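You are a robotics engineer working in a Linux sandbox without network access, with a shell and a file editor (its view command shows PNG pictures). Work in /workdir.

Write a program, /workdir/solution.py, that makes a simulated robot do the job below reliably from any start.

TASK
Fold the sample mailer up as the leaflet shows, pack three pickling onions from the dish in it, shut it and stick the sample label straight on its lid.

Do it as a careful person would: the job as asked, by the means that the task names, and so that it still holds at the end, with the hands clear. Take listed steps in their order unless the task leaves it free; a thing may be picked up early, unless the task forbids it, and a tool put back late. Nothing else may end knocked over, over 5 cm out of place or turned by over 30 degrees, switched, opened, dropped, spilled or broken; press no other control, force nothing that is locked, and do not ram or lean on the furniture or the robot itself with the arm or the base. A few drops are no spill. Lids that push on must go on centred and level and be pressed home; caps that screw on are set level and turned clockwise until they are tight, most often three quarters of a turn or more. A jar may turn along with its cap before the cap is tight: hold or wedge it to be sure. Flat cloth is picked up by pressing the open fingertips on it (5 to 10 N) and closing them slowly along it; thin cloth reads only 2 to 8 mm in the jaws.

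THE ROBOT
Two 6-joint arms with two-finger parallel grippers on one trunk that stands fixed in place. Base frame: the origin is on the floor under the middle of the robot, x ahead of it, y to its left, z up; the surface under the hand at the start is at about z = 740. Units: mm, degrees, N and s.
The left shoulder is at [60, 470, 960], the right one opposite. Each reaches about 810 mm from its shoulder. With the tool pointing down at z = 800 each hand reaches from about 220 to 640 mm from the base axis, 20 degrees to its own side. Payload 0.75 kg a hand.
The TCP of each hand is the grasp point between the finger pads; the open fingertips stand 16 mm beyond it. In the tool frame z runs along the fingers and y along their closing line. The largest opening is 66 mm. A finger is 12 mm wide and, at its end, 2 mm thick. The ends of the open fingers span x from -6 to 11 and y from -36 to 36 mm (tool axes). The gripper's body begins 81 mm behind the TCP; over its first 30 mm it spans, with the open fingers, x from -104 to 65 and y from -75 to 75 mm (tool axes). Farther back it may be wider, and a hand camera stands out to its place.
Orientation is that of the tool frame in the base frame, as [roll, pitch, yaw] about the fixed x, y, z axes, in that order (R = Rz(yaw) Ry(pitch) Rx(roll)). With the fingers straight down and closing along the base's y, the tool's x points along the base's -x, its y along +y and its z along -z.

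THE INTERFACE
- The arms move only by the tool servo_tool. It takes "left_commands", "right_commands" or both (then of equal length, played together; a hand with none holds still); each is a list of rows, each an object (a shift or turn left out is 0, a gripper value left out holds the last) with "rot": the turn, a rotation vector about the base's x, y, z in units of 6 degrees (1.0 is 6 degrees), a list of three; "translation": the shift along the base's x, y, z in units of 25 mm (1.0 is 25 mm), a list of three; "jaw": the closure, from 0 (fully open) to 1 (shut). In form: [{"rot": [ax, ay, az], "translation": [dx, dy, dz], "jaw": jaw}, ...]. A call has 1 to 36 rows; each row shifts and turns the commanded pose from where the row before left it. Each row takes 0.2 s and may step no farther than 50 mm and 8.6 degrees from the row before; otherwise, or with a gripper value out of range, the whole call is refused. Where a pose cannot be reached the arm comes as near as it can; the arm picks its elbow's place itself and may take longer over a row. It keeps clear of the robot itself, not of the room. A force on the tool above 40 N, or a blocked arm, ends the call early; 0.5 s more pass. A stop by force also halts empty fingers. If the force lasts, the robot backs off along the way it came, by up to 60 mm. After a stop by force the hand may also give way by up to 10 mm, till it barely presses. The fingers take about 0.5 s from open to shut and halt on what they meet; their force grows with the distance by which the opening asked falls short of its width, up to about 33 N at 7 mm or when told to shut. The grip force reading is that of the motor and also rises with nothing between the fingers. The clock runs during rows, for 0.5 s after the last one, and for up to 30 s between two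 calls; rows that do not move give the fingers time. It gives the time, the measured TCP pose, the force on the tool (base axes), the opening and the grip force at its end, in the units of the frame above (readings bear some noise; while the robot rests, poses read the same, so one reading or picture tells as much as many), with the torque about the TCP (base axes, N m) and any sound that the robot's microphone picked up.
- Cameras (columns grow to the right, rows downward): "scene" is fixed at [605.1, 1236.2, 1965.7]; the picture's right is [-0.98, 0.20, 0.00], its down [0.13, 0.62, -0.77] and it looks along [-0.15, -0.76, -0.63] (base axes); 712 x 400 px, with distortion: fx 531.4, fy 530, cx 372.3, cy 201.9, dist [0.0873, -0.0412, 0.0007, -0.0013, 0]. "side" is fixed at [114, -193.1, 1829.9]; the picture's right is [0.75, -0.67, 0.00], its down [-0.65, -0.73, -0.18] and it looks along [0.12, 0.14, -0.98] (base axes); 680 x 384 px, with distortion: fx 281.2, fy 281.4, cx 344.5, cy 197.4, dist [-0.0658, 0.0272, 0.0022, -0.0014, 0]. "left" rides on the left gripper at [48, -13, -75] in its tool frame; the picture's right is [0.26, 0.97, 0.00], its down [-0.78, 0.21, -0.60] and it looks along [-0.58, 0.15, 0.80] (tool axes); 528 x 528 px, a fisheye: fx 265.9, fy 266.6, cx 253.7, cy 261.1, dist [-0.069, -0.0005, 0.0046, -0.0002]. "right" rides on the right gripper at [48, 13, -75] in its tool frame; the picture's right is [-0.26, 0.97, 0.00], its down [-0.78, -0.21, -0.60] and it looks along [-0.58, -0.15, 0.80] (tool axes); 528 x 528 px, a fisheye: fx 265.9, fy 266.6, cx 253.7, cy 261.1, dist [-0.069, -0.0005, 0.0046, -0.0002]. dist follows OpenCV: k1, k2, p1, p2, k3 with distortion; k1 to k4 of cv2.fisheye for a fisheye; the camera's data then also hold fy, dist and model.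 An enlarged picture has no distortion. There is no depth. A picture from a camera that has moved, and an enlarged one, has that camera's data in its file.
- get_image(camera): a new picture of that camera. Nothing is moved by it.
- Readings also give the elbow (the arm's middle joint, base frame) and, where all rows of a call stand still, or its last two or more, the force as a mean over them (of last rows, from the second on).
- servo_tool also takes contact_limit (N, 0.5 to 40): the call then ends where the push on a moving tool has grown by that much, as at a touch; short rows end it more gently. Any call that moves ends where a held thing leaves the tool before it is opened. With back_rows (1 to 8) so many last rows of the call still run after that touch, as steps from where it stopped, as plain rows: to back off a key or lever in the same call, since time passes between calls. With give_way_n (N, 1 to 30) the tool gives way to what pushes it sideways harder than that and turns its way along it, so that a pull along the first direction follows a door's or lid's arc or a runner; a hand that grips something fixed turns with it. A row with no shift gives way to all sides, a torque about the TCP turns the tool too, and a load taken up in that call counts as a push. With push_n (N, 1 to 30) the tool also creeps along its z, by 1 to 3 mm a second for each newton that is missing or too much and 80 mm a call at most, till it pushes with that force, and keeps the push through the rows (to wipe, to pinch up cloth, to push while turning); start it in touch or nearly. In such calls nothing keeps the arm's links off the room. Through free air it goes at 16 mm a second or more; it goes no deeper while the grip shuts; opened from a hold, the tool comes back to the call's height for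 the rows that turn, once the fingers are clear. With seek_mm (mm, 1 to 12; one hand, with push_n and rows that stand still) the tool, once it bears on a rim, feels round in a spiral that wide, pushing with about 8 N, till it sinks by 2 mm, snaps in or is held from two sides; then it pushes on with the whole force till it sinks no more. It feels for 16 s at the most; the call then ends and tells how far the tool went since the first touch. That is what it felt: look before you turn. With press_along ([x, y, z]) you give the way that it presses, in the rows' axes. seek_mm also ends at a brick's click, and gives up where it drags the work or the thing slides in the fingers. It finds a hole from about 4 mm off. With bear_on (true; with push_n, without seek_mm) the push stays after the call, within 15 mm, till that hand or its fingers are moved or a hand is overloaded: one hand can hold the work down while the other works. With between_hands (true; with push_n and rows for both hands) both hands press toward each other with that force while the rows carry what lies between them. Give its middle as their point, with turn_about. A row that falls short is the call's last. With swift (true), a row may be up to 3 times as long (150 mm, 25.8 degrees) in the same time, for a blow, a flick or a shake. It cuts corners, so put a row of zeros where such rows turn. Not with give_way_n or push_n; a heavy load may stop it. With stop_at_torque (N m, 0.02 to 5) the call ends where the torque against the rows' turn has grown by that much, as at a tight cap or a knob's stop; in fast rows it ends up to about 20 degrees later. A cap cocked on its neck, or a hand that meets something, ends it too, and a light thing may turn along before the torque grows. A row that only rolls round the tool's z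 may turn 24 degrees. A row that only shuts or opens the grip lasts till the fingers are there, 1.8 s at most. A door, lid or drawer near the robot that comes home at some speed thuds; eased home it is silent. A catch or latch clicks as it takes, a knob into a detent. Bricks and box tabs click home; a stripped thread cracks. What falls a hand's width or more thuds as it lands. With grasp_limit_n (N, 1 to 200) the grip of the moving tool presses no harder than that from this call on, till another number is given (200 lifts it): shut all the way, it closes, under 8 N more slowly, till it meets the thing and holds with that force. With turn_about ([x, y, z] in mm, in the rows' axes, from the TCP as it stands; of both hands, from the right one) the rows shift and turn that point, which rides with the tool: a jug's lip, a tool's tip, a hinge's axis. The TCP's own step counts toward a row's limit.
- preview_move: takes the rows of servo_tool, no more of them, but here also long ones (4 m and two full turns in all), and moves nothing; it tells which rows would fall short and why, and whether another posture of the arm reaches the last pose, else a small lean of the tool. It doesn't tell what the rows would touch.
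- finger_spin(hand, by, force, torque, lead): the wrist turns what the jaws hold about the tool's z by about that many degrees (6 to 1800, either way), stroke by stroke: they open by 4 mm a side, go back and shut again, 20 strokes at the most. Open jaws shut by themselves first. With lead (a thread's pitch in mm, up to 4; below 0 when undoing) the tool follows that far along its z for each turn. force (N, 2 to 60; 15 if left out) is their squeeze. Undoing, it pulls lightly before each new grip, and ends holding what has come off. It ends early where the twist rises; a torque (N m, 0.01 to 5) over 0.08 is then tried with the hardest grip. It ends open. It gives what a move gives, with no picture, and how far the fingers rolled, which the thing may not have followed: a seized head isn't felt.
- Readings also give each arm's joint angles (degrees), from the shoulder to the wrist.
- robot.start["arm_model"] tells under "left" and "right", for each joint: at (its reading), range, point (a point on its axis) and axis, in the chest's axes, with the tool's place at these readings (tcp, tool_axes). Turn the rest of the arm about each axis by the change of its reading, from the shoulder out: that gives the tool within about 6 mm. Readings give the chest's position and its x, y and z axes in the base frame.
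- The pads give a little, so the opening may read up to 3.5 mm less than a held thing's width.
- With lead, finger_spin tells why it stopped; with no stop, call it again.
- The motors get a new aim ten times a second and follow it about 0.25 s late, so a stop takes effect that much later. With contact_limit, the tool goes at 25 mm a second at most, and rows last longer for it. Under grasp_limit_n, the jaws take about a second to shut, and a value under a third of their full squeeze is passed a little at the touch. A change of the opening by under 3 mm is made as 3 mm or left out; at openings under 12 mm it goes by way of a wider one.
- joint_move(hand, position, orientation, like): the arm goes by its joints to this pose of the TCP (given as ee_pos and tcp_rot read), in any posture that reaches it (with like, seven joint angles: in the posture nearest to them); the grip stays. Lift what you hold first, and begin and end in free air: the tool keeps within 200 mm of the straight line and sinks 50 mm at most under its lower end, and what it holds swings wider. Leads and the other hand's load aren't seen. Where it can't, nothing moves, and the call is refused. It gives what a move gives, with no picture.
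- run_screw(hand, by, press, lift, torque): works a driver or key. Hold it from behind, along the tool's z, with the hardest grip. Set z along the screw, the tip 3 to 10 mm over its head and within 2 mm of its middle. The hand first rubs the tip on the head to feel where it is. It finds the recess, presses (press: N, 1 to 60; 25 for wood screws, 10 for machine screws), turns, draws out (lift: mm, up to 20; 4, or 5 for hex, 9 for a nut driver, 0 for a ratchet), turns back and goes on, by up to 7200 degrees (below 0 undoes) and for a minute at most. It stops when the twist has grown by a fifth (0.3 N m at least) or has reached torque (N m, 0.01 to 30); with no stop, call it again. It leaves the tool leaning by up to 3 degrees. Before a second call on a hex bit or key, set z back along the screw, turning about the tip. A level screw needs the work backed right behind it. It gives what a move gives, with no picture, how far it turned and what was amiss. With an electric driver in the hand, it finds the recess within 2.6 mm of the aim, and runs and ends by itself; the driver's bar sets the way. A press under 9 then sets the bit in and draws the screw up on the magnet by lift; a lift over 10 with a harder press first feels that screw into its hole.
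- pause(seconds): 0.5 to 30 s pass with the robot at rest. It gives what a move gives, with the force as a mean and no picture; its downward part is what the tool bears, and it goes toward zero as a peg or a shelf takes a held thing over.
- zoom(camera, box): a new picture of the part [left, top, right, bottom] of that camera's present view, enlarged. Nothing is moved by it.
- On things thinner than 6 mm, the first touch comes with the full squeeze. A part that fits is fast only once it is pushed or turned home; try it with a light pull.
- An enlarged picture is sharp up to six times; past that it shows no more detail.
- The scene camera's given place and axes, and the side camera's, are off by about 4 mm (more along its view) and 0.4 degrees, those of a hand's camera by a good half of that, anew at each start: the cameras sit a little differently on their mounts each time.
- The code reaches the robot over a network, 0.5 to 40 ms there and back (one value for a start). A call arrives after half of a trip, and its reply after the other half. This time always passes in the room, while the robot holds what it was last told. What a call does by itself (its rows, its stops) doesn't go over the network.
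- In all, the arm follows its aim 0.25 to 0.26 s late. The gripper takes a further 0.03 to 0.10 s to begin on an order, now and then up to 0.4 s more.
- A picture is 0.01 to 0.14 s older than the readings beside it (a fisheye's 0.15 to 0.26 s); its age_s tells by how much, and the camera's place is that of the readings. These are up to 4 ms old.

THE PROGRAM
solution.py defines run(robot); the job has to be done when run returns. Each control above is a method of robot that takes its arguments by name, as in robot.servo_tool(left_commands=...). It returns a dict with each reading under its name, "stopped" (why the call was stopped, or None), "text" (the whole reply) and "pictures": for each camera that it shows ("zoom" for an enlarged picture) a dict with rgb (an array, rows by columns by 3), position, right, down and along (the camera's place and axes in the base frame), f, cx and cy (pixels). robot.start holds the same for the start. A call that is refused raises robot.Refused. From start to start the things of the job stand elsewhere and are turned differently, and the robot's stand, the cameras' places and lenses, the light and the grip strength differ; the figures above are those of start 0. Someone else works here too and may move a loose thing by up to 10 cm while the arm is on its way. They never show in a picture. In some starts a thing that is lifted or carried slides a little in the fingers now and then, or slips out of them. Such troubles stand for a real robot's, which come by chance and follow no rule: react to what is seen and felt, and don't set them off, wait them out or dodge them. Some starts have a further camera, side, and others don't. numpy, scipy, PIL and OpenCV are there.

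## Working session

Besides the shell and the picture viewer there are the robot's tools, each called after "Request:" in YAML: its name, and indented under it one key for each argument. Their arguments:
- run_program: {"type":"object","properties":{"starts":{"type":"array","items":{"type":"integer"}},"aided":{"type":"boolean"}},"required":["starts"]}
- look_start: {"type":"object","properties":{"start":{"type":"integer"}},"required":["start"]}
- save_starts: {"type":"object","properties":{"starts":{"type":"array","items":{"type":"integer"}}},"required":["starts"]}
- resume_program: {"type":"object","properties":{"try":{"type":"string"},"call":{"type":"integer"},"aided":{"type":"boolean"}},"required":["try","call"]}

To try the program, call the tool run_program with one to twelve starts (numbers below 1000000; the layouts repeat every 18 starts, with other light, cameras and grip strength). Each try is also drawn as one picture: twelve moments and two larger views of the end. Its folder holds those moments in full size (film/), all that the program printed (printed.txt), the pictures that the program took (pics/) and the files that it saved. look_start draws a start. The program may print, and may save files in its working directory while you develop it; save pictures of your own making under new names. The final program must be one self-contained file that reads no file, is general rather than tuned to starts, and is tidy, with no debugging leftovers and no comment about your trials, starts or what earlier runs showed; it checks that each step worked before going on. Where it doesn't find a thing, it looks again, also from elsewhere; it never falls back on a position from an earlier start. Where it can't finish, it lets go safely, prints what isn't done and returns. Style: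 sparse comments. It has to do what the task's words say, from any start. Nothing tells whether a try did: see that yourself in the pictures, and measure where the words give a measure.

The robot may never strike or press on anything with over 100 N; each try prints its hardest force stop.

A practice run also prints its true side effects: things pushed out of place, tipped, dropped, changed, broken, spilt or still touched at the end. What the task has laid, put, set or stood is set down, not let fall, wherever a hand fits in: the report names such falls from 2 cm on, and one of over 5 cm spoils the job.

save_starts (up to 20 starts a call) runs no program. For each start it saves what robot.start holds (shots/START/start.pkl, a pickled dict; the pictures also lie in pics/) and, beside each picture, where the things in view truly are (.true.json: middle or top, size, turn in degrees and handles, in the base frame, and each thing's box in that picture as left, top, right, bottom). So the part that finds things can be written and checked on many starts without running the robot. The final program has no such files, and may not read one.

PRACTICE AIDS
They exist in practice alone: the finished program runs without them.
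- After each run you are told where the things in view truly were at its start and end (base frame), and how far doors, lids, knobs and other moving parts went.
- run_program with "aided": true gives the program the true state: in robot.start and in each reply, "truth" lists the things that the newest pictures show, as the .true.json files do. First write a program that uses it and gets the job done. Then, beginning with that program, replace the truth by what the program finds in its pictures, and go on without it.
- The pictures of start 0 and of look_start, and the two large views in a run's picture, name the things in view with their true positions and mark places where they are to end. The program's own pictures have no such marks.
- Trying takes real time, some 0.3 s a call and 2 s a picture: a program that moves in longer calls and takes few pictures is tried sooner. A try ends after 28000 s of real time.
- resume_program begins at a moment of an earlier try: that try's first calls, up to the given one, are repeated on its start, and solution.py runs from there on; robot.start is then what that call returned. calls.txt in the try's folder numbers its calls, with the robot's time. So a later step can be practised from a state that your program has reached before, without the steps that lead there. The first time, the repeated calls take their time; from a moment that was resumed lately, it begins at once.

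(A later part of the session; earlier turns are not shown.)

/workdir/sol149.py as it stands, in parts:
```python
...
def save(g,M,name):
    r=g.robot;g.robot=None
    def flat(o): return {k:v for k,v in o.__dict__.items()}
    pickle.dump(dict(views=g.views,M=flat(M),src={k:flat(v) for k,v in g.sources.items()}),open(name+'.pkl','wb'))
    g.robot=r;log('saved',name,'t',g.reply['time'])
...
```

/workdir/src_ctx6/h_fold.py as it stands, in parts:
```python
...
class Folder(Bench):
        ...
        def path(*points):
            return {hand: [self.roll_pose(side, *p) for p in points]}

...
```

```bash
cd /workdir; cp solution.py sol151.py; for d in runs/150_* runs/151_*; do echo "$d $(stat -c '%w' $d | cut -c12-19) $(stat -c '%y' $d/pics/$(ls $d/pics | sort -n | head -1) | cut -c12-19) $(stat -c '%y' $d/film.png | cut -c12-19)"; done; uptime; ps aux --sort=-%cpu | head -4 | cut -c1-150; df -h /workdir | tail -1; cat exp/e44.py | head -60; cat pts.sh
```

```text
runs/150_start228 19:09:09 00:00:00 00:00:00
runs/150_start229 19:09:22 00:00:00 00:00:00
runs/150_start230 19:10:43 00:00:00 00:00:00
runs/150_start231 19:08:28 00:00:00 00:00:00
runs/150_start232 19:08:29 00:00:00 00:00:00
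runs/150_start233 19:08:29 00:00:00 00:00:00
runs/150_start234 19:09:15 00:00:00 00:00:00
runs/150_start235 19:10:47 00:00:00 00:00:00
runs/150_start236 19:08:24 00:00:00 00:00:00
runs/150_start237 19:10:27 00:00:00 00:00:00
runs/150_start238 19:09:15 00:00:00 00:00:00
runs/150_start239 19:10:52 00:00:00 00:00:00
runs/151_start240 19:59:45 00:00:00 00:00:00
runs/151_start241 19:59:27 00:00:00 00:00:00
runs/151_start242 19:59:44 00:00:00 00:00:00
runs/151_start243 20:00:42 00:00:00 00:00:00
runs/151_start244 20:01:39 00:00:00 00:00:00
runs/151_start245 20:00:52 00:00:00 00:00:00
runs/151_start246 20:01:28 00:00:00 00:00:00
runs/151_start247 20:01:39 00:00:00 00:00:00
runs/151_start248 20:01:44 00:00:00 00:00:00
runs/151_start249 20:00:50 00:00:00 00:00:00
runs/151_start250 20:00:51 00:00:00 00:00:00
runs/151_start251 19:59:44 00:00:00 00:00:00
 21:58:55 up 22:11,  0 users,  load average: 0.52, 0.24, 0.09
USER       PID %CPU %MEM    VSZ   RSS TTY      STAT START   TIME COMMAND
agent    29623  4.3  0.0   5948  3200 ?        S    21:58   0:00 bash /dev/fd/3
root         1  0.5  0.3  69140 15960 ?        S<Ll Dec24   7:39 /process_api --firecracker-init --addr 0.0.0.0:2024 --max-ws-buffer-size 32768 --bloc
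root     29453  0.5  0.0      0     0 ?        I    21:56   0:00 [kworker/0:0-events]
/dev/vda        252G   32G   50G  39% /
def run(robot):
    if robot.start['time']<1:
        rig=Rig(robot);job=Job(rig,None);begin(job)
        job.mailer=calibrate(rig);hand=rig.right
        job.supply=job.find_label();L=label_frame(job.supply)
        label_state(job,'first',L)
        first,last=(L @ pose(aim(-Z,-Y),(along,0,16)) for along in (5,32))
        job.go(1,shifted(first,22*Z),1,100)
        height=job.touch({hand:first},4)[0]
        job.work({hand:[(shifted(last,height*Z),1,-4*Z+2*L[:3,0])]*2},speed=3)
        job.lift_off(1)
        label_state(job,'pushed',L)
        job.take_label()
        return
    import glob
    t=robot.start['time']
    for p in glob.glob('/workdir/runs/1[4-9]*/s*.pkl'):
        log0=open(os.path.dirname(p)+'/log.txt').read()
        if 'saved %s t %s\n'%(os.path.basename(p)[:-4],round(t,1)) in log0 and np.abs(pickle.load(open(p,'rb'))['src']['left']['read'][:3,3]-robot.start['left_ee_pos']).max()<1: break
    else: raise Exception('no pkl for %s'%t)
    job=load(robot,p,Job);log(p)
    try:
        if 'start205' in p: job.attempt(job.raise_back, lambda: job.angle('back')>=52, back=(0, 90), backearL=(-30, 0), backearR=(-30, 0))
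        else:
            walls = {"front": (60, 95), "back": (60, 95)}
            if 'start208' in p:
                names=['frontearR','backearR']
                job.attempt(partial(job.ears, 1), lambda: job.angle(*names)>=EAR, lambda: job.angle(*names)>=74, **walls, **dict.fromkeys(names, (0, 100)))
            for side in (-1,1) if 'start208' in p else (-1,):
                outer, top, inner = (name + suffix(side) for name in ("outer", "top", "inner"))
                job.attempt(partial(job.side_wall, side), lambda: side in job.clicked and job.angle(outer) > 72, tries=2,
                             **walls, **{outer: (0, 95), inner: (0, 110), top: (0, 90)})
                job.fasten(*walls, outer, top, inner, "frontear" + suffix(side), "backear" + suffix(side))
    except Failed as e: log('GAVE UP',e,trace())
    finish(job)
#!/bin/bash
# pts.sh run-dir: resume points
d=$(ls -d /workdir/runs/$1* | head -1); grep -B1 -h '^saved' $d/log.txt | grep -v '^--' | paste - - | while read a n name b s c t; do echo -n "$s:$name@$(grep " $t s " $d/calls.txt | tail -1 | awk '{print $1}') "; done; echo
```

```bash
cd /workdir && python3 - <<'E'
from PIL import Image, ImageDraw
import glob,os
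for s in (244,247):
    fs=sorted(glob.glob(f'/workdir/runs/151_start{s}/pics/*_zoom.png'),key=lambda f:int(os.path.basename(f).split('_')[0]))
    n=[int(os.path.basename(f).split('_')[0]) for f in fs]
    print(s,n[-44:])
    first=[f for f,k in zip(fs,n) if k-1 not in n]
    W=Image.new('RGB',(1600,1250))
    for i,f in enumerate(first[-20:]):
        im=Image.open(f).convert('RGB'); im.thumbnail((400,250))
        ImageDraw.Draw(im).text((4,4),os.path.basename(f),fill=(255,0,0))
        W.paste(im,(i%4*400,i//4*250))
    W.save(f'/workdir/fail{s}.png')
E
```

```text
244 [423, 424, 442, 443, 454, 455, 463, 464, 469, 470, 495, 496, 502, 503, 519, 520, 532, 533, 579, 580, 587, 588, 610, 611, 625, 626, 633, 634, 640, 641, 668, 669, 705, 706, 712, 713, 739, 740, 755, 756, 762, 763, 770, 771]
247 [425, 426, 437, 438, 446, 447, 453, 454, 472, 473, 482, 483, 491, 492, 500, 501, 528, 529, 536, 537, 557, 558, 600, 601, 608, 609, 624, 625, 661, 662, 669, 670, 694, 695, 730, 731, 736, 737, 753, 754, 790, 791, 798, 799]
```

View /workdir/fail244.png

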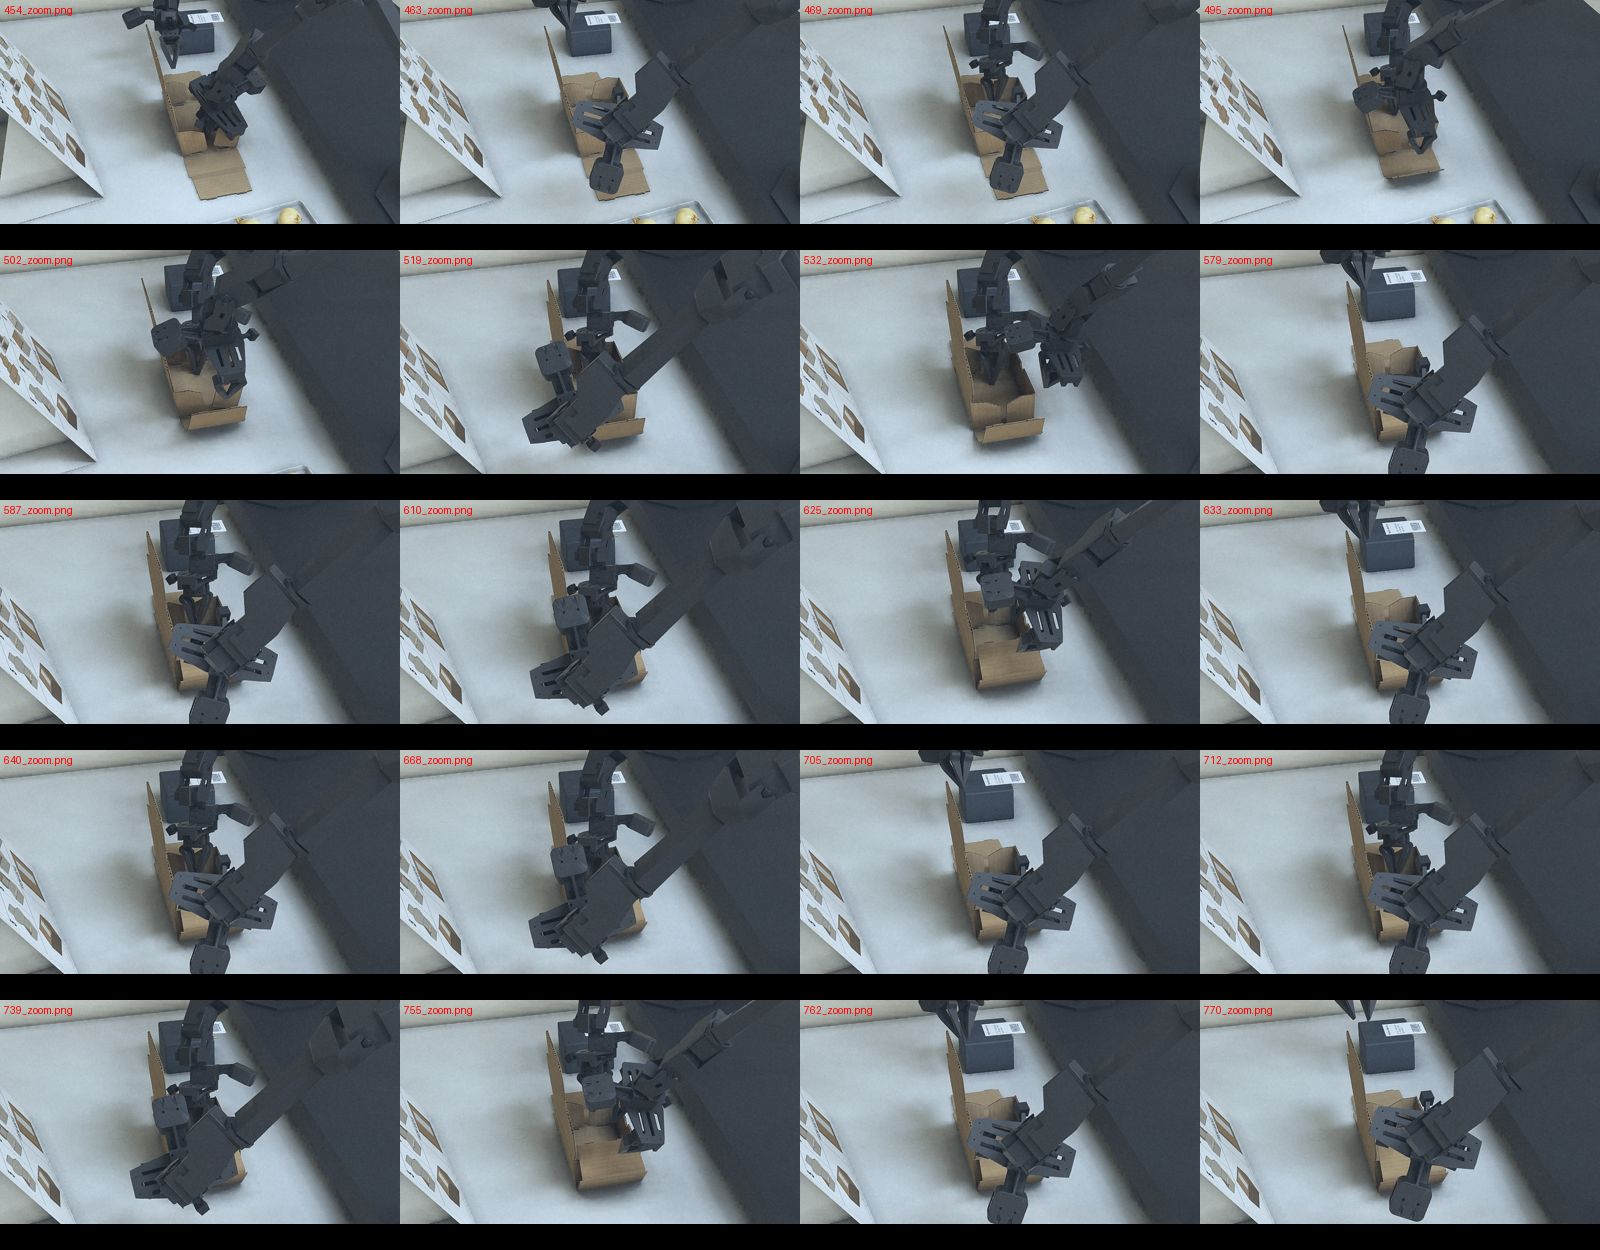

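View /workdir/fail247.png

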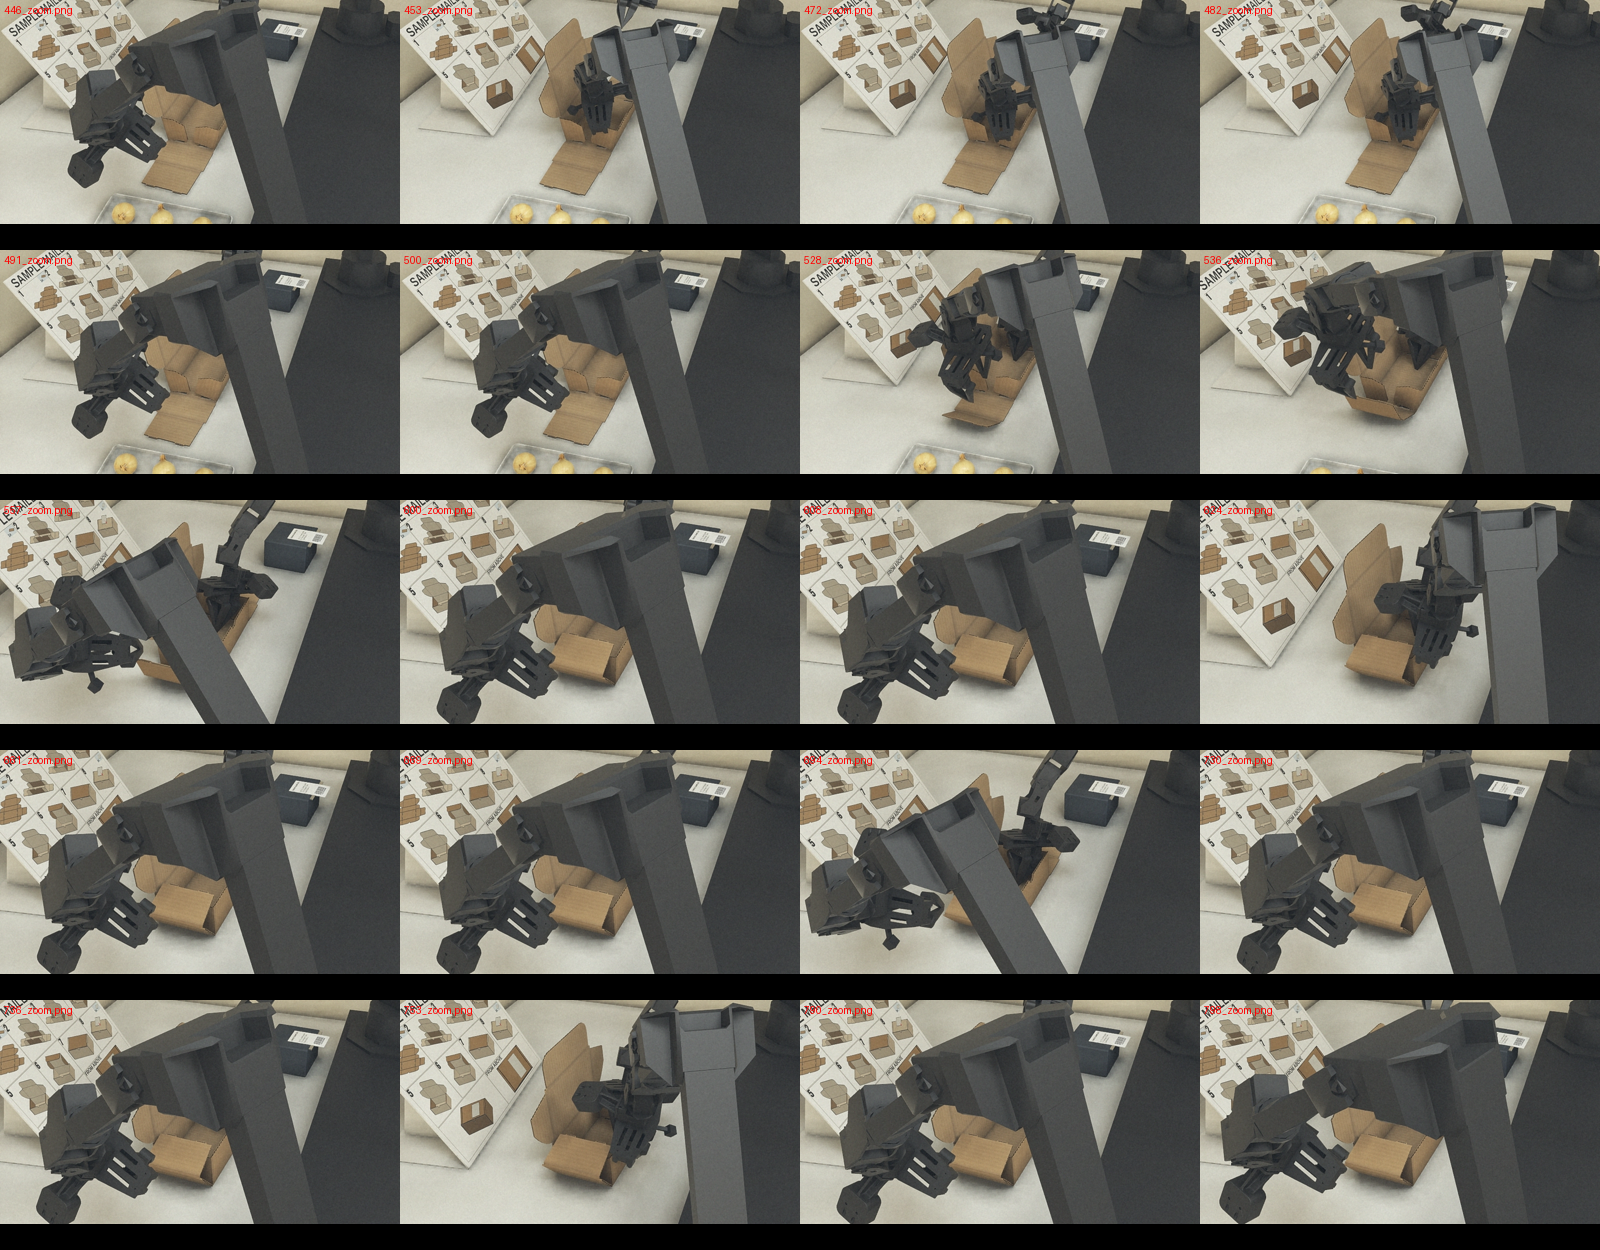

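```bash
cd /workdir && for d in runs/150_start22[89] runs/151_*; do echo -n "$d film $(stat -c '%w' $d/film.png | cut -c12-19) pics:"; for n in 100 300 500 700 900; do f=$(ls $d/pics | grep png | sort -n | awk -F_ -v n=$n '$1>=n{print;exit}'); [ -n "$f" ] && echo -n " $(stat -c '%w' $d/pics/$f | cut -c12-16)"; done; echo; done; grep -n "def tuck_in" -A40 src/h_fold.py | grep -n "log\|rep(\|where\|heard"; for s in 244 247; do echo "== $s"; awk '{printf "%s:%s%s ", $1,$2,substr($4,1,1)}' runs/151_start$s/calls.txt | tr ' ' '\n' | awk -F: -v a=$([ $s = 244 ] && echo 485 || echo 505) '$1>=a && $1<=a+105' | tr '\n' ' '; echo; done
```

```text
runs/150_start228 film 19:53:21 pics: 19:14 19:23 19:29 19:36 19:45
runs/150_start229 film 19:50:19 pics: 19:15 19:22 19:29 19:36 19:44
runs/151_start240 film 20:36:07 pics: 20:03 20:09 20:15 20:22 20:28
runs/151_start241 film 20:34:17 pics: 20:03 20:09 20:15 20:22 20:28
runs/151_start242 film 20:34:54 pics: 20:04 20:09 20:14 20:21 20:28
runs/151_start243 film 20:34:08 pics: 20:04 20:09 20:15 20:22 20:27
runs/151_start244 film 20:26:48 pics: 20:05 20:10 20:16 20:23
runs/151_start245 film 20:36:54 pics: 20:04 20:10 20:15 20:25 20:28
runs/151_start246 film 20:33:32 pics: 20:05 20:10 20:16 20:23 20:28
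runs/151_start247 film 20:28:00 pics: 20:05 20:10 20:16 20:24
runs/151_start248 film 20:36:22 pics: 20:04 20:09 20:15 20:22 20:27
runs/151_start249 film 20:32:39 pics: 20:04 20:09 20:15 20:22 20:28
runs/151_start250 film 21:57:13 pics: 20:04 20:09 20:15 20:22 20:29
runs/151_start251 film 20:36:36 pics: 20:03 20:09 20:15 20:22 20:28
7:301-        rep(self, 'wide', *N)
9:303-        rep(self, 'pinch %.0f' % hand.width, *N)
13:307-                rep(self, 'pinch %.1f g%.0f' % (hand.width, rig.reply[hand.name + '_grasp_force']), *N)
22:316-            rep(self, 'drag %.1f %s %s' % (hand.width, hand.force, self.mailer.T[:3, :3].T @ (hand.T - hand.aimed)[:3, 3]), *N)
25:319-        rep(self, 'eased %.0f' % hand.width, *N)
41:335-        rep(self, 'off', *N)
== 244
485:617.6z 486:617.7g 487:617.7g 488:619.7s 489:622.9s 490:623.9s 491:624.8s 492:625.7s 493:627.4s 494:628.3s 495:633.0s 496:634.2s 497:635.3s 498:636.4s 499:637.5s 500:638.7s 501:641.4s 502:642.7s 503:645.0s 504:646.7s 505:648.4s 506:649.7s 507:650.8s 508:652.8s 509:654.1s 510:655.8s 511:657.5s 512:658.9s 513:660.0s 514:661.1s 515:663.0s 516:664.4s 517:666.1s 518:667.8s 519:669.1s 520:670.3s 521:671.4s 522:672.3s 523:674.2s 524:676.6s 525:677.9s 526:679.2s 527:686.8s 528:690.0s 529:690.0z 530:690.0z 531:690.1g 532:690.1g 533:700.6s 534:701.8s 535:702.7s 536:703.6s 537:703.6z 538:703.7z 539:703.7g 540:703.8g 541:705.5s 542:706.4s 543:707.2s 544:707.9s 545:708.6s 546:709.7s 547:710.4s 548:711.1s 549:714.5s 550:715.7s 551:717.8s 552:719.1s 553:720.2s 554:725.8s 555:726.7s 556:729.0s 557:731.0s 558:734.5s 559:734.5z 560:734.5z 561:734.6g 562:734.6g 563:738.4s 564:739.3s 565:740.3s 566:742.4s 567:745.1s 568:746.2s 569:747.6s 570:748.5s 571:750.4s 572:751.7s 573:752.6s 574:752.6z 575:752.7z 576:752.7g 577:752.8g 578:756.5s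 579:764.2s 580:767.0s 581:767.0z 582:767.1z 583:767.1g 584:767.1g 585:777.5s 586:778.6s 587:779.5s 588:779.5z 589:779.6z 590:779.6g 
== 247
505:642.7s 506:645.0s 507:647.2s 508:651.0s 509:651.0z 510:651.0z 511:651.1g 512:651.1g 513:655.1s 514:656.1s 515:657.8s 516:658.7s 517:659.7s 518:664.4s 519:665.6s 520:666.7s 521:667.9s 522:669.0s 523:670.1s 524:672.7s 525:674.0s 526:675.8s 527:677.5s 528:678.9s 529:680.0s 530:682.0s 531:683.3s 532:685.1s 533:686.8s 534:688.2s 535:689.3s 536:690.6s 537:692.5s 538:693.9s 539:696.1s 540:697.9s 541:699.2s 542:700.4s 543:701.6s 544:703.5s 545:706.0s 546:707.3s 547:708.7s 548:716.6s 549:719.6s 550:719.6z 551:719.7z 552:719.7g 553:719.8g 554:730.7s 555:731.9s 556:732.9s 557:733.8s 558:733.9z 559:733.9z 560:734.0g 561:734.0g 562:735.8s 563:736.8s 564:737.5s 565:738.2s 566:739.4s 567:740.1s 568:740.9s 569:744.3s 570:745.4s 571:746.4s 572:748.5s 573:749.9s 574:749.9z 575:749.9z 576:750.0g 577:750.0g 578:752.1s 579:755.3s 580:756.2s 581:757.2s 582:759.8s 583:763.6s 584:765.3s 585:767.1s 586:768.8s 587:770.2s 588:771.3s 589:772.5s 590:774.4s 591:775.8s 592:778.0s 593:779.8s 594:781.1s 595:782.2s 596:783.4s 597:785.3s 598:786.7s 599:788.6s 600:790.4s 601:791.7s 602:792.9s 603:794.8s 604:797.1s 605:798.7s 606:800.0s 607:807.5s 608:810.4s 609:810.5z 610:810.5z 
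```

```bash
cd /workdir && for s in 217 220 226; do echo "== $s"; awk '/side_wall/{c++} c==1' runs/149_start$s/log.txt | tail -n +2 | cut -c1-170 | grep -v "^look\|^saved" | tail -22; done; grep -c "side_wall" runs/149_*/log.txt | tr '\n' ' '; grep -l "top" runs/14[0-8]*/log.txt | tail -5
```

```text
== 217
out onan tnan inan fnan bnan at [] r:cam-lid 10
up onan tnan inan fnan bnan at [] r:cam-lid 9
   brk [ 0.5 -1.2  1. ] onan tnan inan fnan bnan at [] r:cam-lid 9
   brk [ 0.5 -1.2  0.7] onan tnan inan fnan bnan at [] r:cam-lid 9
   brk [ 0.8 -1.9  2.9] onan tnan inan fnan bnan at [] r:cam-lid 10
   brk [ 2.1 -2.2  2.6] onan tnan inan fnan bnan at [] r:cam-lid 10
   brk [ 4.1 -2.3  5.7] onan tnan inan fnan bnan at [] r:cam-lid 10
break onan tnan inan fnan bnan at [] r:cam-lid 10
wide onan tnan inan fnan bnan at [] l:rail-innerL 4 r:cam-lid 10 hands 29
KEYS {'stopped in row 6 (left hand)': 'the held thing left the tool; the commanded pose is now the measured one'}
STOP stopped in row 6 (left hand): the held thing left the tool; the comman
pinch 20 onan tnan inan fnan bnan at [] l:rail-innerL 4 r:cam-lid 9 hands 30
pinch 10.4 g15 onan tnan inan fnan bnan at [] l:rail-innerL 10 r:cam-lid 10 hands 25
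pinch 8.7 g29 onan tnan inan fnan bnan at [] l:rail-innerL 10 r:cam-lid 9 hands 26
drag 8.8 [-2.2  3.8 17.3] [-2.1 -0.4 -3.2] onan tnan inan fnan bnan at [] l:rail-innerL 9 r:cam-lid 9 hands 26
HEARD click, click
KEYS {'heard': 'click, click'}
drag 8.8 [-3.3  4.6 24.7] [-1.9 -0.2  0.3] onan tnan inan fnan bnan at [] l:rail-innerL 9 r:cam-lid 9 hands 25
eased 26 onan tnan inan fnan bnan at [] l:rail-innerL 1 r:cam-lid 9 hands 33
off onan tnan inan fnan bnan at [] r:cam-lid 9
up onan tnan inan fnan bnan at [] r:cam-lid 9
ridge [-0.5 -0.5 16.9] onan tnan inan fnan bnan at [] r:cam-lid 10
== 220
nudged 89 fnan bnan at [] hands 39
nudged 88 fnan bnan at [] l:cam-innerL -0
out onan tnan inan fnan bnan at [] r:cam-lid 9
up onan tnan inan fnan bnan at [] r:cam-lid 9
   brk [-1.9 -1.6  0.7] onan tnan inan fnan bnan at [] r:cam-lid 8
   brk [-0.  -1.4  0.6] onan tnan inan fnan bnan at [] r:cam-lid 8
   brk [-0.6 -3.   2.5] onan tnan inan fnan bnan at [] r:cam-lid 8
   brk [-0.7 -3.5  4. ] onan tnan inan fnan bnan at [] r:cam-lid 8
   brk [ 3.2 -4.   5.8] onan tnan inan fnan bnan at [] r:cam-lid 8
break onan tnan inan fnan bnan at [] r:cam-lid 8
wide onan tnan inan fnan bnan at [] l:rail-innerL 6 r:cam-lid 8 hands 31
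pinch 22 onan tnan inan fnan bnan at [] l:rail-innerL 6 r:cam-lid 8 hands 32
pinch 15.0 g15 onan tnan inan fnan bnan at [] r:cam-lid 8 hands 26
pinch 9.0 g15 onan tnan inan fnan bnan at [] r:cam-lid 8 hands 27
drag 9.0 [ 0.3 -0.7 20.3] [-0.8 -0.  -1.1] onan tnan inan fnan bnan at [] l:rail-innerL 12 r:cam-lid 8 hands 28
HEARD click, click
KEYS {'heard': 'click, click'}
drag 9.0 [-2.4  2.8 22.8] [-0.8  0.3  1.8] onan tnan inan fnan bnan at [] l:rail-innerL 11 r:cam-lid 7 hands 28
eased 26 onan tnan inan fnan bnan at [] l:rail-innerL 4 r:cam-lid 8 hands 33
off onan tnan inan fnan bnan at [] r:cam-lid 8
up onan tnan inan fnan bnan at [] r:cam-lid 8
ridge [ 2.6 -3.  17.2] onan tnan inan fnan bnan at [] r:cam-lid 8
== 226
nudged 89 fnan bnan at [] 
nudged 88 fnan bnan at [] l:cam-innerL -1
nudged 93 fnan bnan at [] r:cam-lid 8
out onan tnan inan fnan bnan at [] r:cam-lid 8
up onan tnan inan fnan bnan at [] r:cam-lid 8
   brk [ 0.3 -0.7  1.4] onan tnan inan fnan bnan at [] r:cam-lid 8
   brk [ 0.8 -0.5  1.5] onan tnan inan fnan bnan at [] r:cam-lid 8
   brk [ 0.5 -1.5  2.7] onan tnan inan fnan bnan at [] r:cam-lid 8
   brk [ 1.9 -2.1  2.7] onan tnan inan fnan bnan at [] r:cam-lid 8
   brk [ 4.6 -0.9  5.6] onan tnan inan fnan bnan at [] r:cam-lid 8
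break onan tnan inan fnan bnan at [] r:cam-lid 8
wide onan tnan inan fnan bnan at [] l:rail-innerL 5 r:cam-lid 8 hands 33
pinch 22 onan tnan inan fnan bnan at [] l:rail-innerL 6 r:cam-lid 8 hands 33
pinch 8.8 g19 onan tnan inan fnan bnan at [] l:rail-innerL 11 r:cam-lid 8 hands 29
drag 8.8 [-1.5  2.3 17.4] [-2.2 -2.  -1.5] onan tnan inan fnan bnan at [] l:rail-innerL 11 r:cam-lid 8 hands 29
HEARD click, click
KEYS {'heard': 'click, click'}
drag 8.8 [-2.6  0.9 21.7] [-1.8 -1.3  0.3] onan tnan inan fnan bnan at [] l:rail-innerL 10 r:cam-lid 8 hands 29
eased 26 onan tnan inan fnan bnan at [] l:rail-innerL 5 r:cam-lid 8 hands 34
off onan tnan inan fnan bnan at [] r:cam-lid 8
up onan tnan inan fnan bnan at [] r:cam-lid 8
ridge [ 0.3 -2.1 17.5] onan tnan inan fnan bnan at [] r:cam-lid 8
runs/149_start216/log.txt:3 runs/149_start217/log.txt:3 runs/149_start218/log.txt:3 runs/149_start219/log.txt:3 runs/149_start220/log.txt:3 runs/149_start221/log.txt:3 runs/149_start222/log.txt:3 runs/149_start223/log.txt:3 runs/149_start224/log.txt:3 runs/149_start225/log.txt:3 runs/149_start226/log.txt:3 runs/149_start227/log.txt:3 runs/145_start213/log.txt
runs/145_start214/log.txt
runs/146_start129/log.txt
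runs/147_start205/log.txt
runs/148_start210/log.txt
```

```bash
cd /workdir; for f in $(ls -d runs/1[2-4]*/log.txt | tail -75); do if grep -q "^break o[0-9]" $f; then echo "$f: $(grep -h '^up o\|^break o\|^pinch [0-9.]* g\|^drag\|^HEARD\|^ridge' $f | head -8 | sed -E 's/ at \[.*//; s/\[[^]]*\]//g; s/ +/ /g' | tr '\n' '|' | cut -c1-330)"; fi; done | tail -22; python3 - <<'E'
from PIL import Image, ImageDraw
import glob,os
W=Image.new('RGB',(1600,1200))
i=0
for s,ns in ((244,(532,579,625)),(247,(557,600,624))):
    for n in ns:
        for k,name in ((1,'zoom'),(3,'right')):
            f=f'/workdir/runs/151_start{s}/pics/{n+k}_{name}.png'
            im=Image.open(f).convert('RGB')
            if name=='right': im=im.crop((114,20,414,320)).resize((400,400),Image.LANCZOS)
            else:
                w,h=im.size; im=im.crop((w//2-h//2,0,w//2+h//2,h)).resize((400,400),Image.LANCZOS)
            ImageDraw.Draw(im).text((4,4),f'{s} {n+k}',fill=(255,0,0))
            W.paste(im,(i%4*400,i//4*400)); i+=1
W.save('/workdir/failc.png')
E
```

```text
runs/137_start140/log.txt: up o90 t24 i3 f91 b88|break o90 t99 i10 f91 b88|pinch 8.7 g21 o90 t71 i109 f91 b87|drag 8.7 o90 t75 i105 f91 b87|HEARD click, click|drag 8.7 o90 t80 i100 f91 b87|up o90 t82 i97 f90 b88|ridge o90 t93 i87 f90 b88|
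runs/137_start142/log.txt: up o90 t16 i26 f87 b88|break o88 t91 i40 f87 b88|pinch 10.9 g16 o90 t70 i108 f87 b88|pinch 8.7 g33 o90 t72 i108 f87 b87|drag 8.7 o90 t72 i108 f87 b87|drag 8.7 o90 t77 i103 f87 b87|HEARD click, click|drag 8.7 o90 t80 i100 f87 b87|
runs/137_start143/log.txt: up o90 t22 i5 f87 b88|break o90 t99 i13 f87 b88|pinch 15.1 g16 o89 t75 i97 f87 b88|pinch 8.6 g30 o90 t72 i108 f87 b87|HEARD click, click|drag 9.0 o90 t80 i100 f87 b87|up o90 t82 i97 f88 b88|ridge o90 t95 i86 f88 b88|
runs/137_start144/log.txt: up o90 t22 i4 f86 b88|break o90 t99 i12 f86 b88|pinch 12.1 g17 o90 t70 i106 f86 b88|pinch 11.9 g16 o90 t70 i106 f86 b88|pinch 11.7 g16 o90 t70 i106 f86 b88|drag 8.8 o90 t76 i104 f86 b88|HEARD click, click|drag 8.8 o90 t80 i100 f87 b88|
runs/137_start145/log.txt: up o90 t24 i4 f86 b89|break o90 t99 i10 f86 b89|pinch 9.9 g18 o90 t69 i110 f86 b89|pinch 8.8 g27 o90 t72 i108 f86 b88|drag 8.8 o90 t73 i107 f86 b88|drag 8.8 o90 t80 i100 f86 b88|HEARD click, click|drag 8.8 o90 t80 i100 f87 b88|
runs/137_start146/log.txt: up o90 t23 i2 f88 b88|break o90 t100 i12 f88 b88|pinch 8.8 g20 o90 t72 i108 f87 b87|drag 8.8 o90 t77 i103 f87 b87|HEARD click, click|drag 8.8 o90 t80 i100 f87 b87|up o90 t82 i98 f88 b88|ridge o90 t89 i90 f88 b88|
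runs/137_start147/log.txt: up o90 t24 i3 f87 b88|break o90 t100 i12 f87 b88|pinch 9.0 g20 o90 t71 i109 f87 b87|drag 9.0 o90 t73 i107 f87 b87|HEARD click, click|drag 9.0 o90 t80 i100 f87 b87|up o90 t82 i97 f88 b88|ridge o90 t94 i86 f88 b88|
runs/137_start149/log.txt: up o90 t12 i22 f86 b89|break o90 t97 i35 f86 b88|pinch 9.0 g20 o90 t72 i109 f86 b87|drag 8.8 o90 t72 i108 f86 b87|drag 8.8 o90 t78 i103 f86 b87|HEARD click, click|drag 9.0 o90 t81 i100 f87 b88|up o90 t82 i98 f88 b88|
runs/137_start150/log.txt: up o90 t29 i3 f84 b89|break o90 t92 i16 f84 b89|pinch 9.9 g19 o90 t70 i109 f86 b89|pinch 8.7 g29 o90 t71 i109 f86 b89|drag 9.0 o90 t72 i108 f86 b89|HEARD click, click|drag 9.0 o90 t81 i100 f87 b89|up o90 t81 i98 f88 b89|
runs/137_start152/log.txt: up o90 t32 i3 f88 b88|break o90 t100 i14 f88 b88|pinch 12.8 g16 o90 t71 i104 f88 b88|pinch 8.7 g26 o90 t71 i109 f87 b87|HEARD click, click|drag 9.0 o90 t80 i100 f87 b87|up o90 t82 i97 f88 b88|ridge o90 t89 i90 f88 b88|
runs/137_start153/log.txt: up o90 t32 i4 f88 b89|break o90 t100 i16 f88 b89|pinch 11.3 g18 o90 t70 i107 f88 b89|pinch 8.5 g33 o90 t73 i107 f88 b88|drag 8.8 o90 t80 i101 f88 b88|HEARD click, click|drag 8.8 o90 t80 i100 f88 b88|up o90 t81 i98 f88 b88|
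runs/145_start198/log.txt: up o90 t22 i6 f88 b87|break o90 t100 i15 f88 b87|pinch 9.9 g17 o90 t70 i109 f88 b87|pinch 8.4 g33 o90 t72 i108 f87 b87|drag 8.7 o90 t78 i102 f87 b87|HEARD click, click|drag 8.7 o90 t81 i100 f87 b87|up o90 t81 i98 f88 b88|
runs/145_start199/log.txt: up o90 t26 i2 f88 b88|break o90 t99 i7 f88 b88|pinch 12.5 g15 o90 t70 i105 f88 b88|pinch 8.8 g28 o90 t72 i109 f87 b87|HEARD click, click|drag 9.0 o90 t80 i100 f87 b87|up o90 t82 i97 f88 b88|ridge o90 t95 i86 f88 b88|
runs/145_start200/log.txt: up o90 t24 i1 f88 b87|break o90 t100 i12 f88 b87|pinch 9.8 g20 o90 t69 i109 f88 b87|pinch 8.9 g18 o90 t71 i109 f87 b87|drag 8.9 o90 t79 i101 f87 b87|HEARD click, click|drag 8.9 o90 t80 i100 f87 b87|up o90 t82 i98 f88 b88|
runs/145_start201/log.txt: up o90 t22 i4 f87 b88|break o90 t100 i12 f87 b88|pinch 12.2 g17 o90 t70 i106 f87 b88|pinch 8.7 g33 o90 t73 i107 f87 b88|drag 9.0 o90 t73 i107 f87 b88|HEARD click, click|drag 9.0 o90 t80 i100 f87 b88|up o90 t82 i98 f88 b88|
runs/145_start202/log.txt: up o90 t21 i2 f90 b87|break o90 t99 i10 f90 b87|pinch 8.8 g22 o90 t72 i109 f90 b87|drag 8.8 o90 t73 i107 f90 b87|HEARD click, click|drag 8.8 o90 t80 i100 f90 b87|up o90 t82 i97 f90 b88|ridge o90 t91 i90 f90 b88|
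runs/145_start203/log.txt: up o90 t27 i5 f77 b89|break o90 t79 i15 f81 b88|pinch 8.8 g20 o90 t70 i110 f82 b88|drag 8.8 o90 t70 i110 f82 b88|drag 8.8 o90 t71 i109 f82 b88|drag 8.8 o90 t73 i108 f82 b88|pinch 8.8 g20 o90 t73 i108 f83 b88|drag 8.8 o90 t73 i107 f83 b88|
runs/145_start208/log.txt: up o90 t25 i5 f91 b88|break o90 t99 i13 f91 b88|pinch 8.7 g20 o90 t72 i108 f91 b87|drag 8.7 o90 t72 i108 f91 b87|drag 8.7 o90 t79 i101 f91 b87|HEARD click, click|drag 8.7 o90 t81 i100 f91 b87|up o90 t81 i98 f91 b88|
runs/145_start209/log.txt: up o90 t28 i3 f88 b88|break o90 t100 i12 f88 b88|pinch 11.6 g18 o90 t70 i106 f88 b88|pinch 8.5 g33 o90 t71 i109 f87 b88|drag 8.8 o90 t74 i107 f87 b88|HEARD click, click|drag 8.8 o90 t80 i100 f87 b88|up o90 t81 i98 f88 b88|
runs/145_start210/log.txt: up o90 t25 i3 f85 b88|break o90 t97 i10 f85 b88|pinch 15.4 g19 o89 t74 i98 f86 b88|pinch 8.8 g27 o90 t71 i109 f86 b87|drag 8.8 o90 t74 i107 f86 b87|drag 8.8 o90 t79 i101 f86 b87|HEARD click, click|drag 8.8 o90 t80 i100 f87 b87|
runs/145_start213/log.txt: up o90 t23 i7 f87 b88|break o90 t99 i16 f87 b88|pinch 9.9 g19 o90 t70 i109 f87 b88|pinch 8.4 g33 o90 t72 i108 f87 b87|drag 8.7 o90 t77 i103 f87 b87|HEARD click, click|drag 8.7 o90 t80 i100 f87 b87|up o90 t82 i98 f88 b88|
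runs/145_start214/log.txt: up o90 t29 i6 f88 b88|break o90 t99 i14 f88 b88|pinch 9.8 g20 o90 t69 i109 f88 b88|pinch 8.5 g30 o90 t71 i109 f87 b87|drag 8.8 o90 t80 i101 f87 b87|HEARD click, click|drag 8.8 o90 t80 i100 f87 b87|up o90 t82 i97 f88 b88|
```

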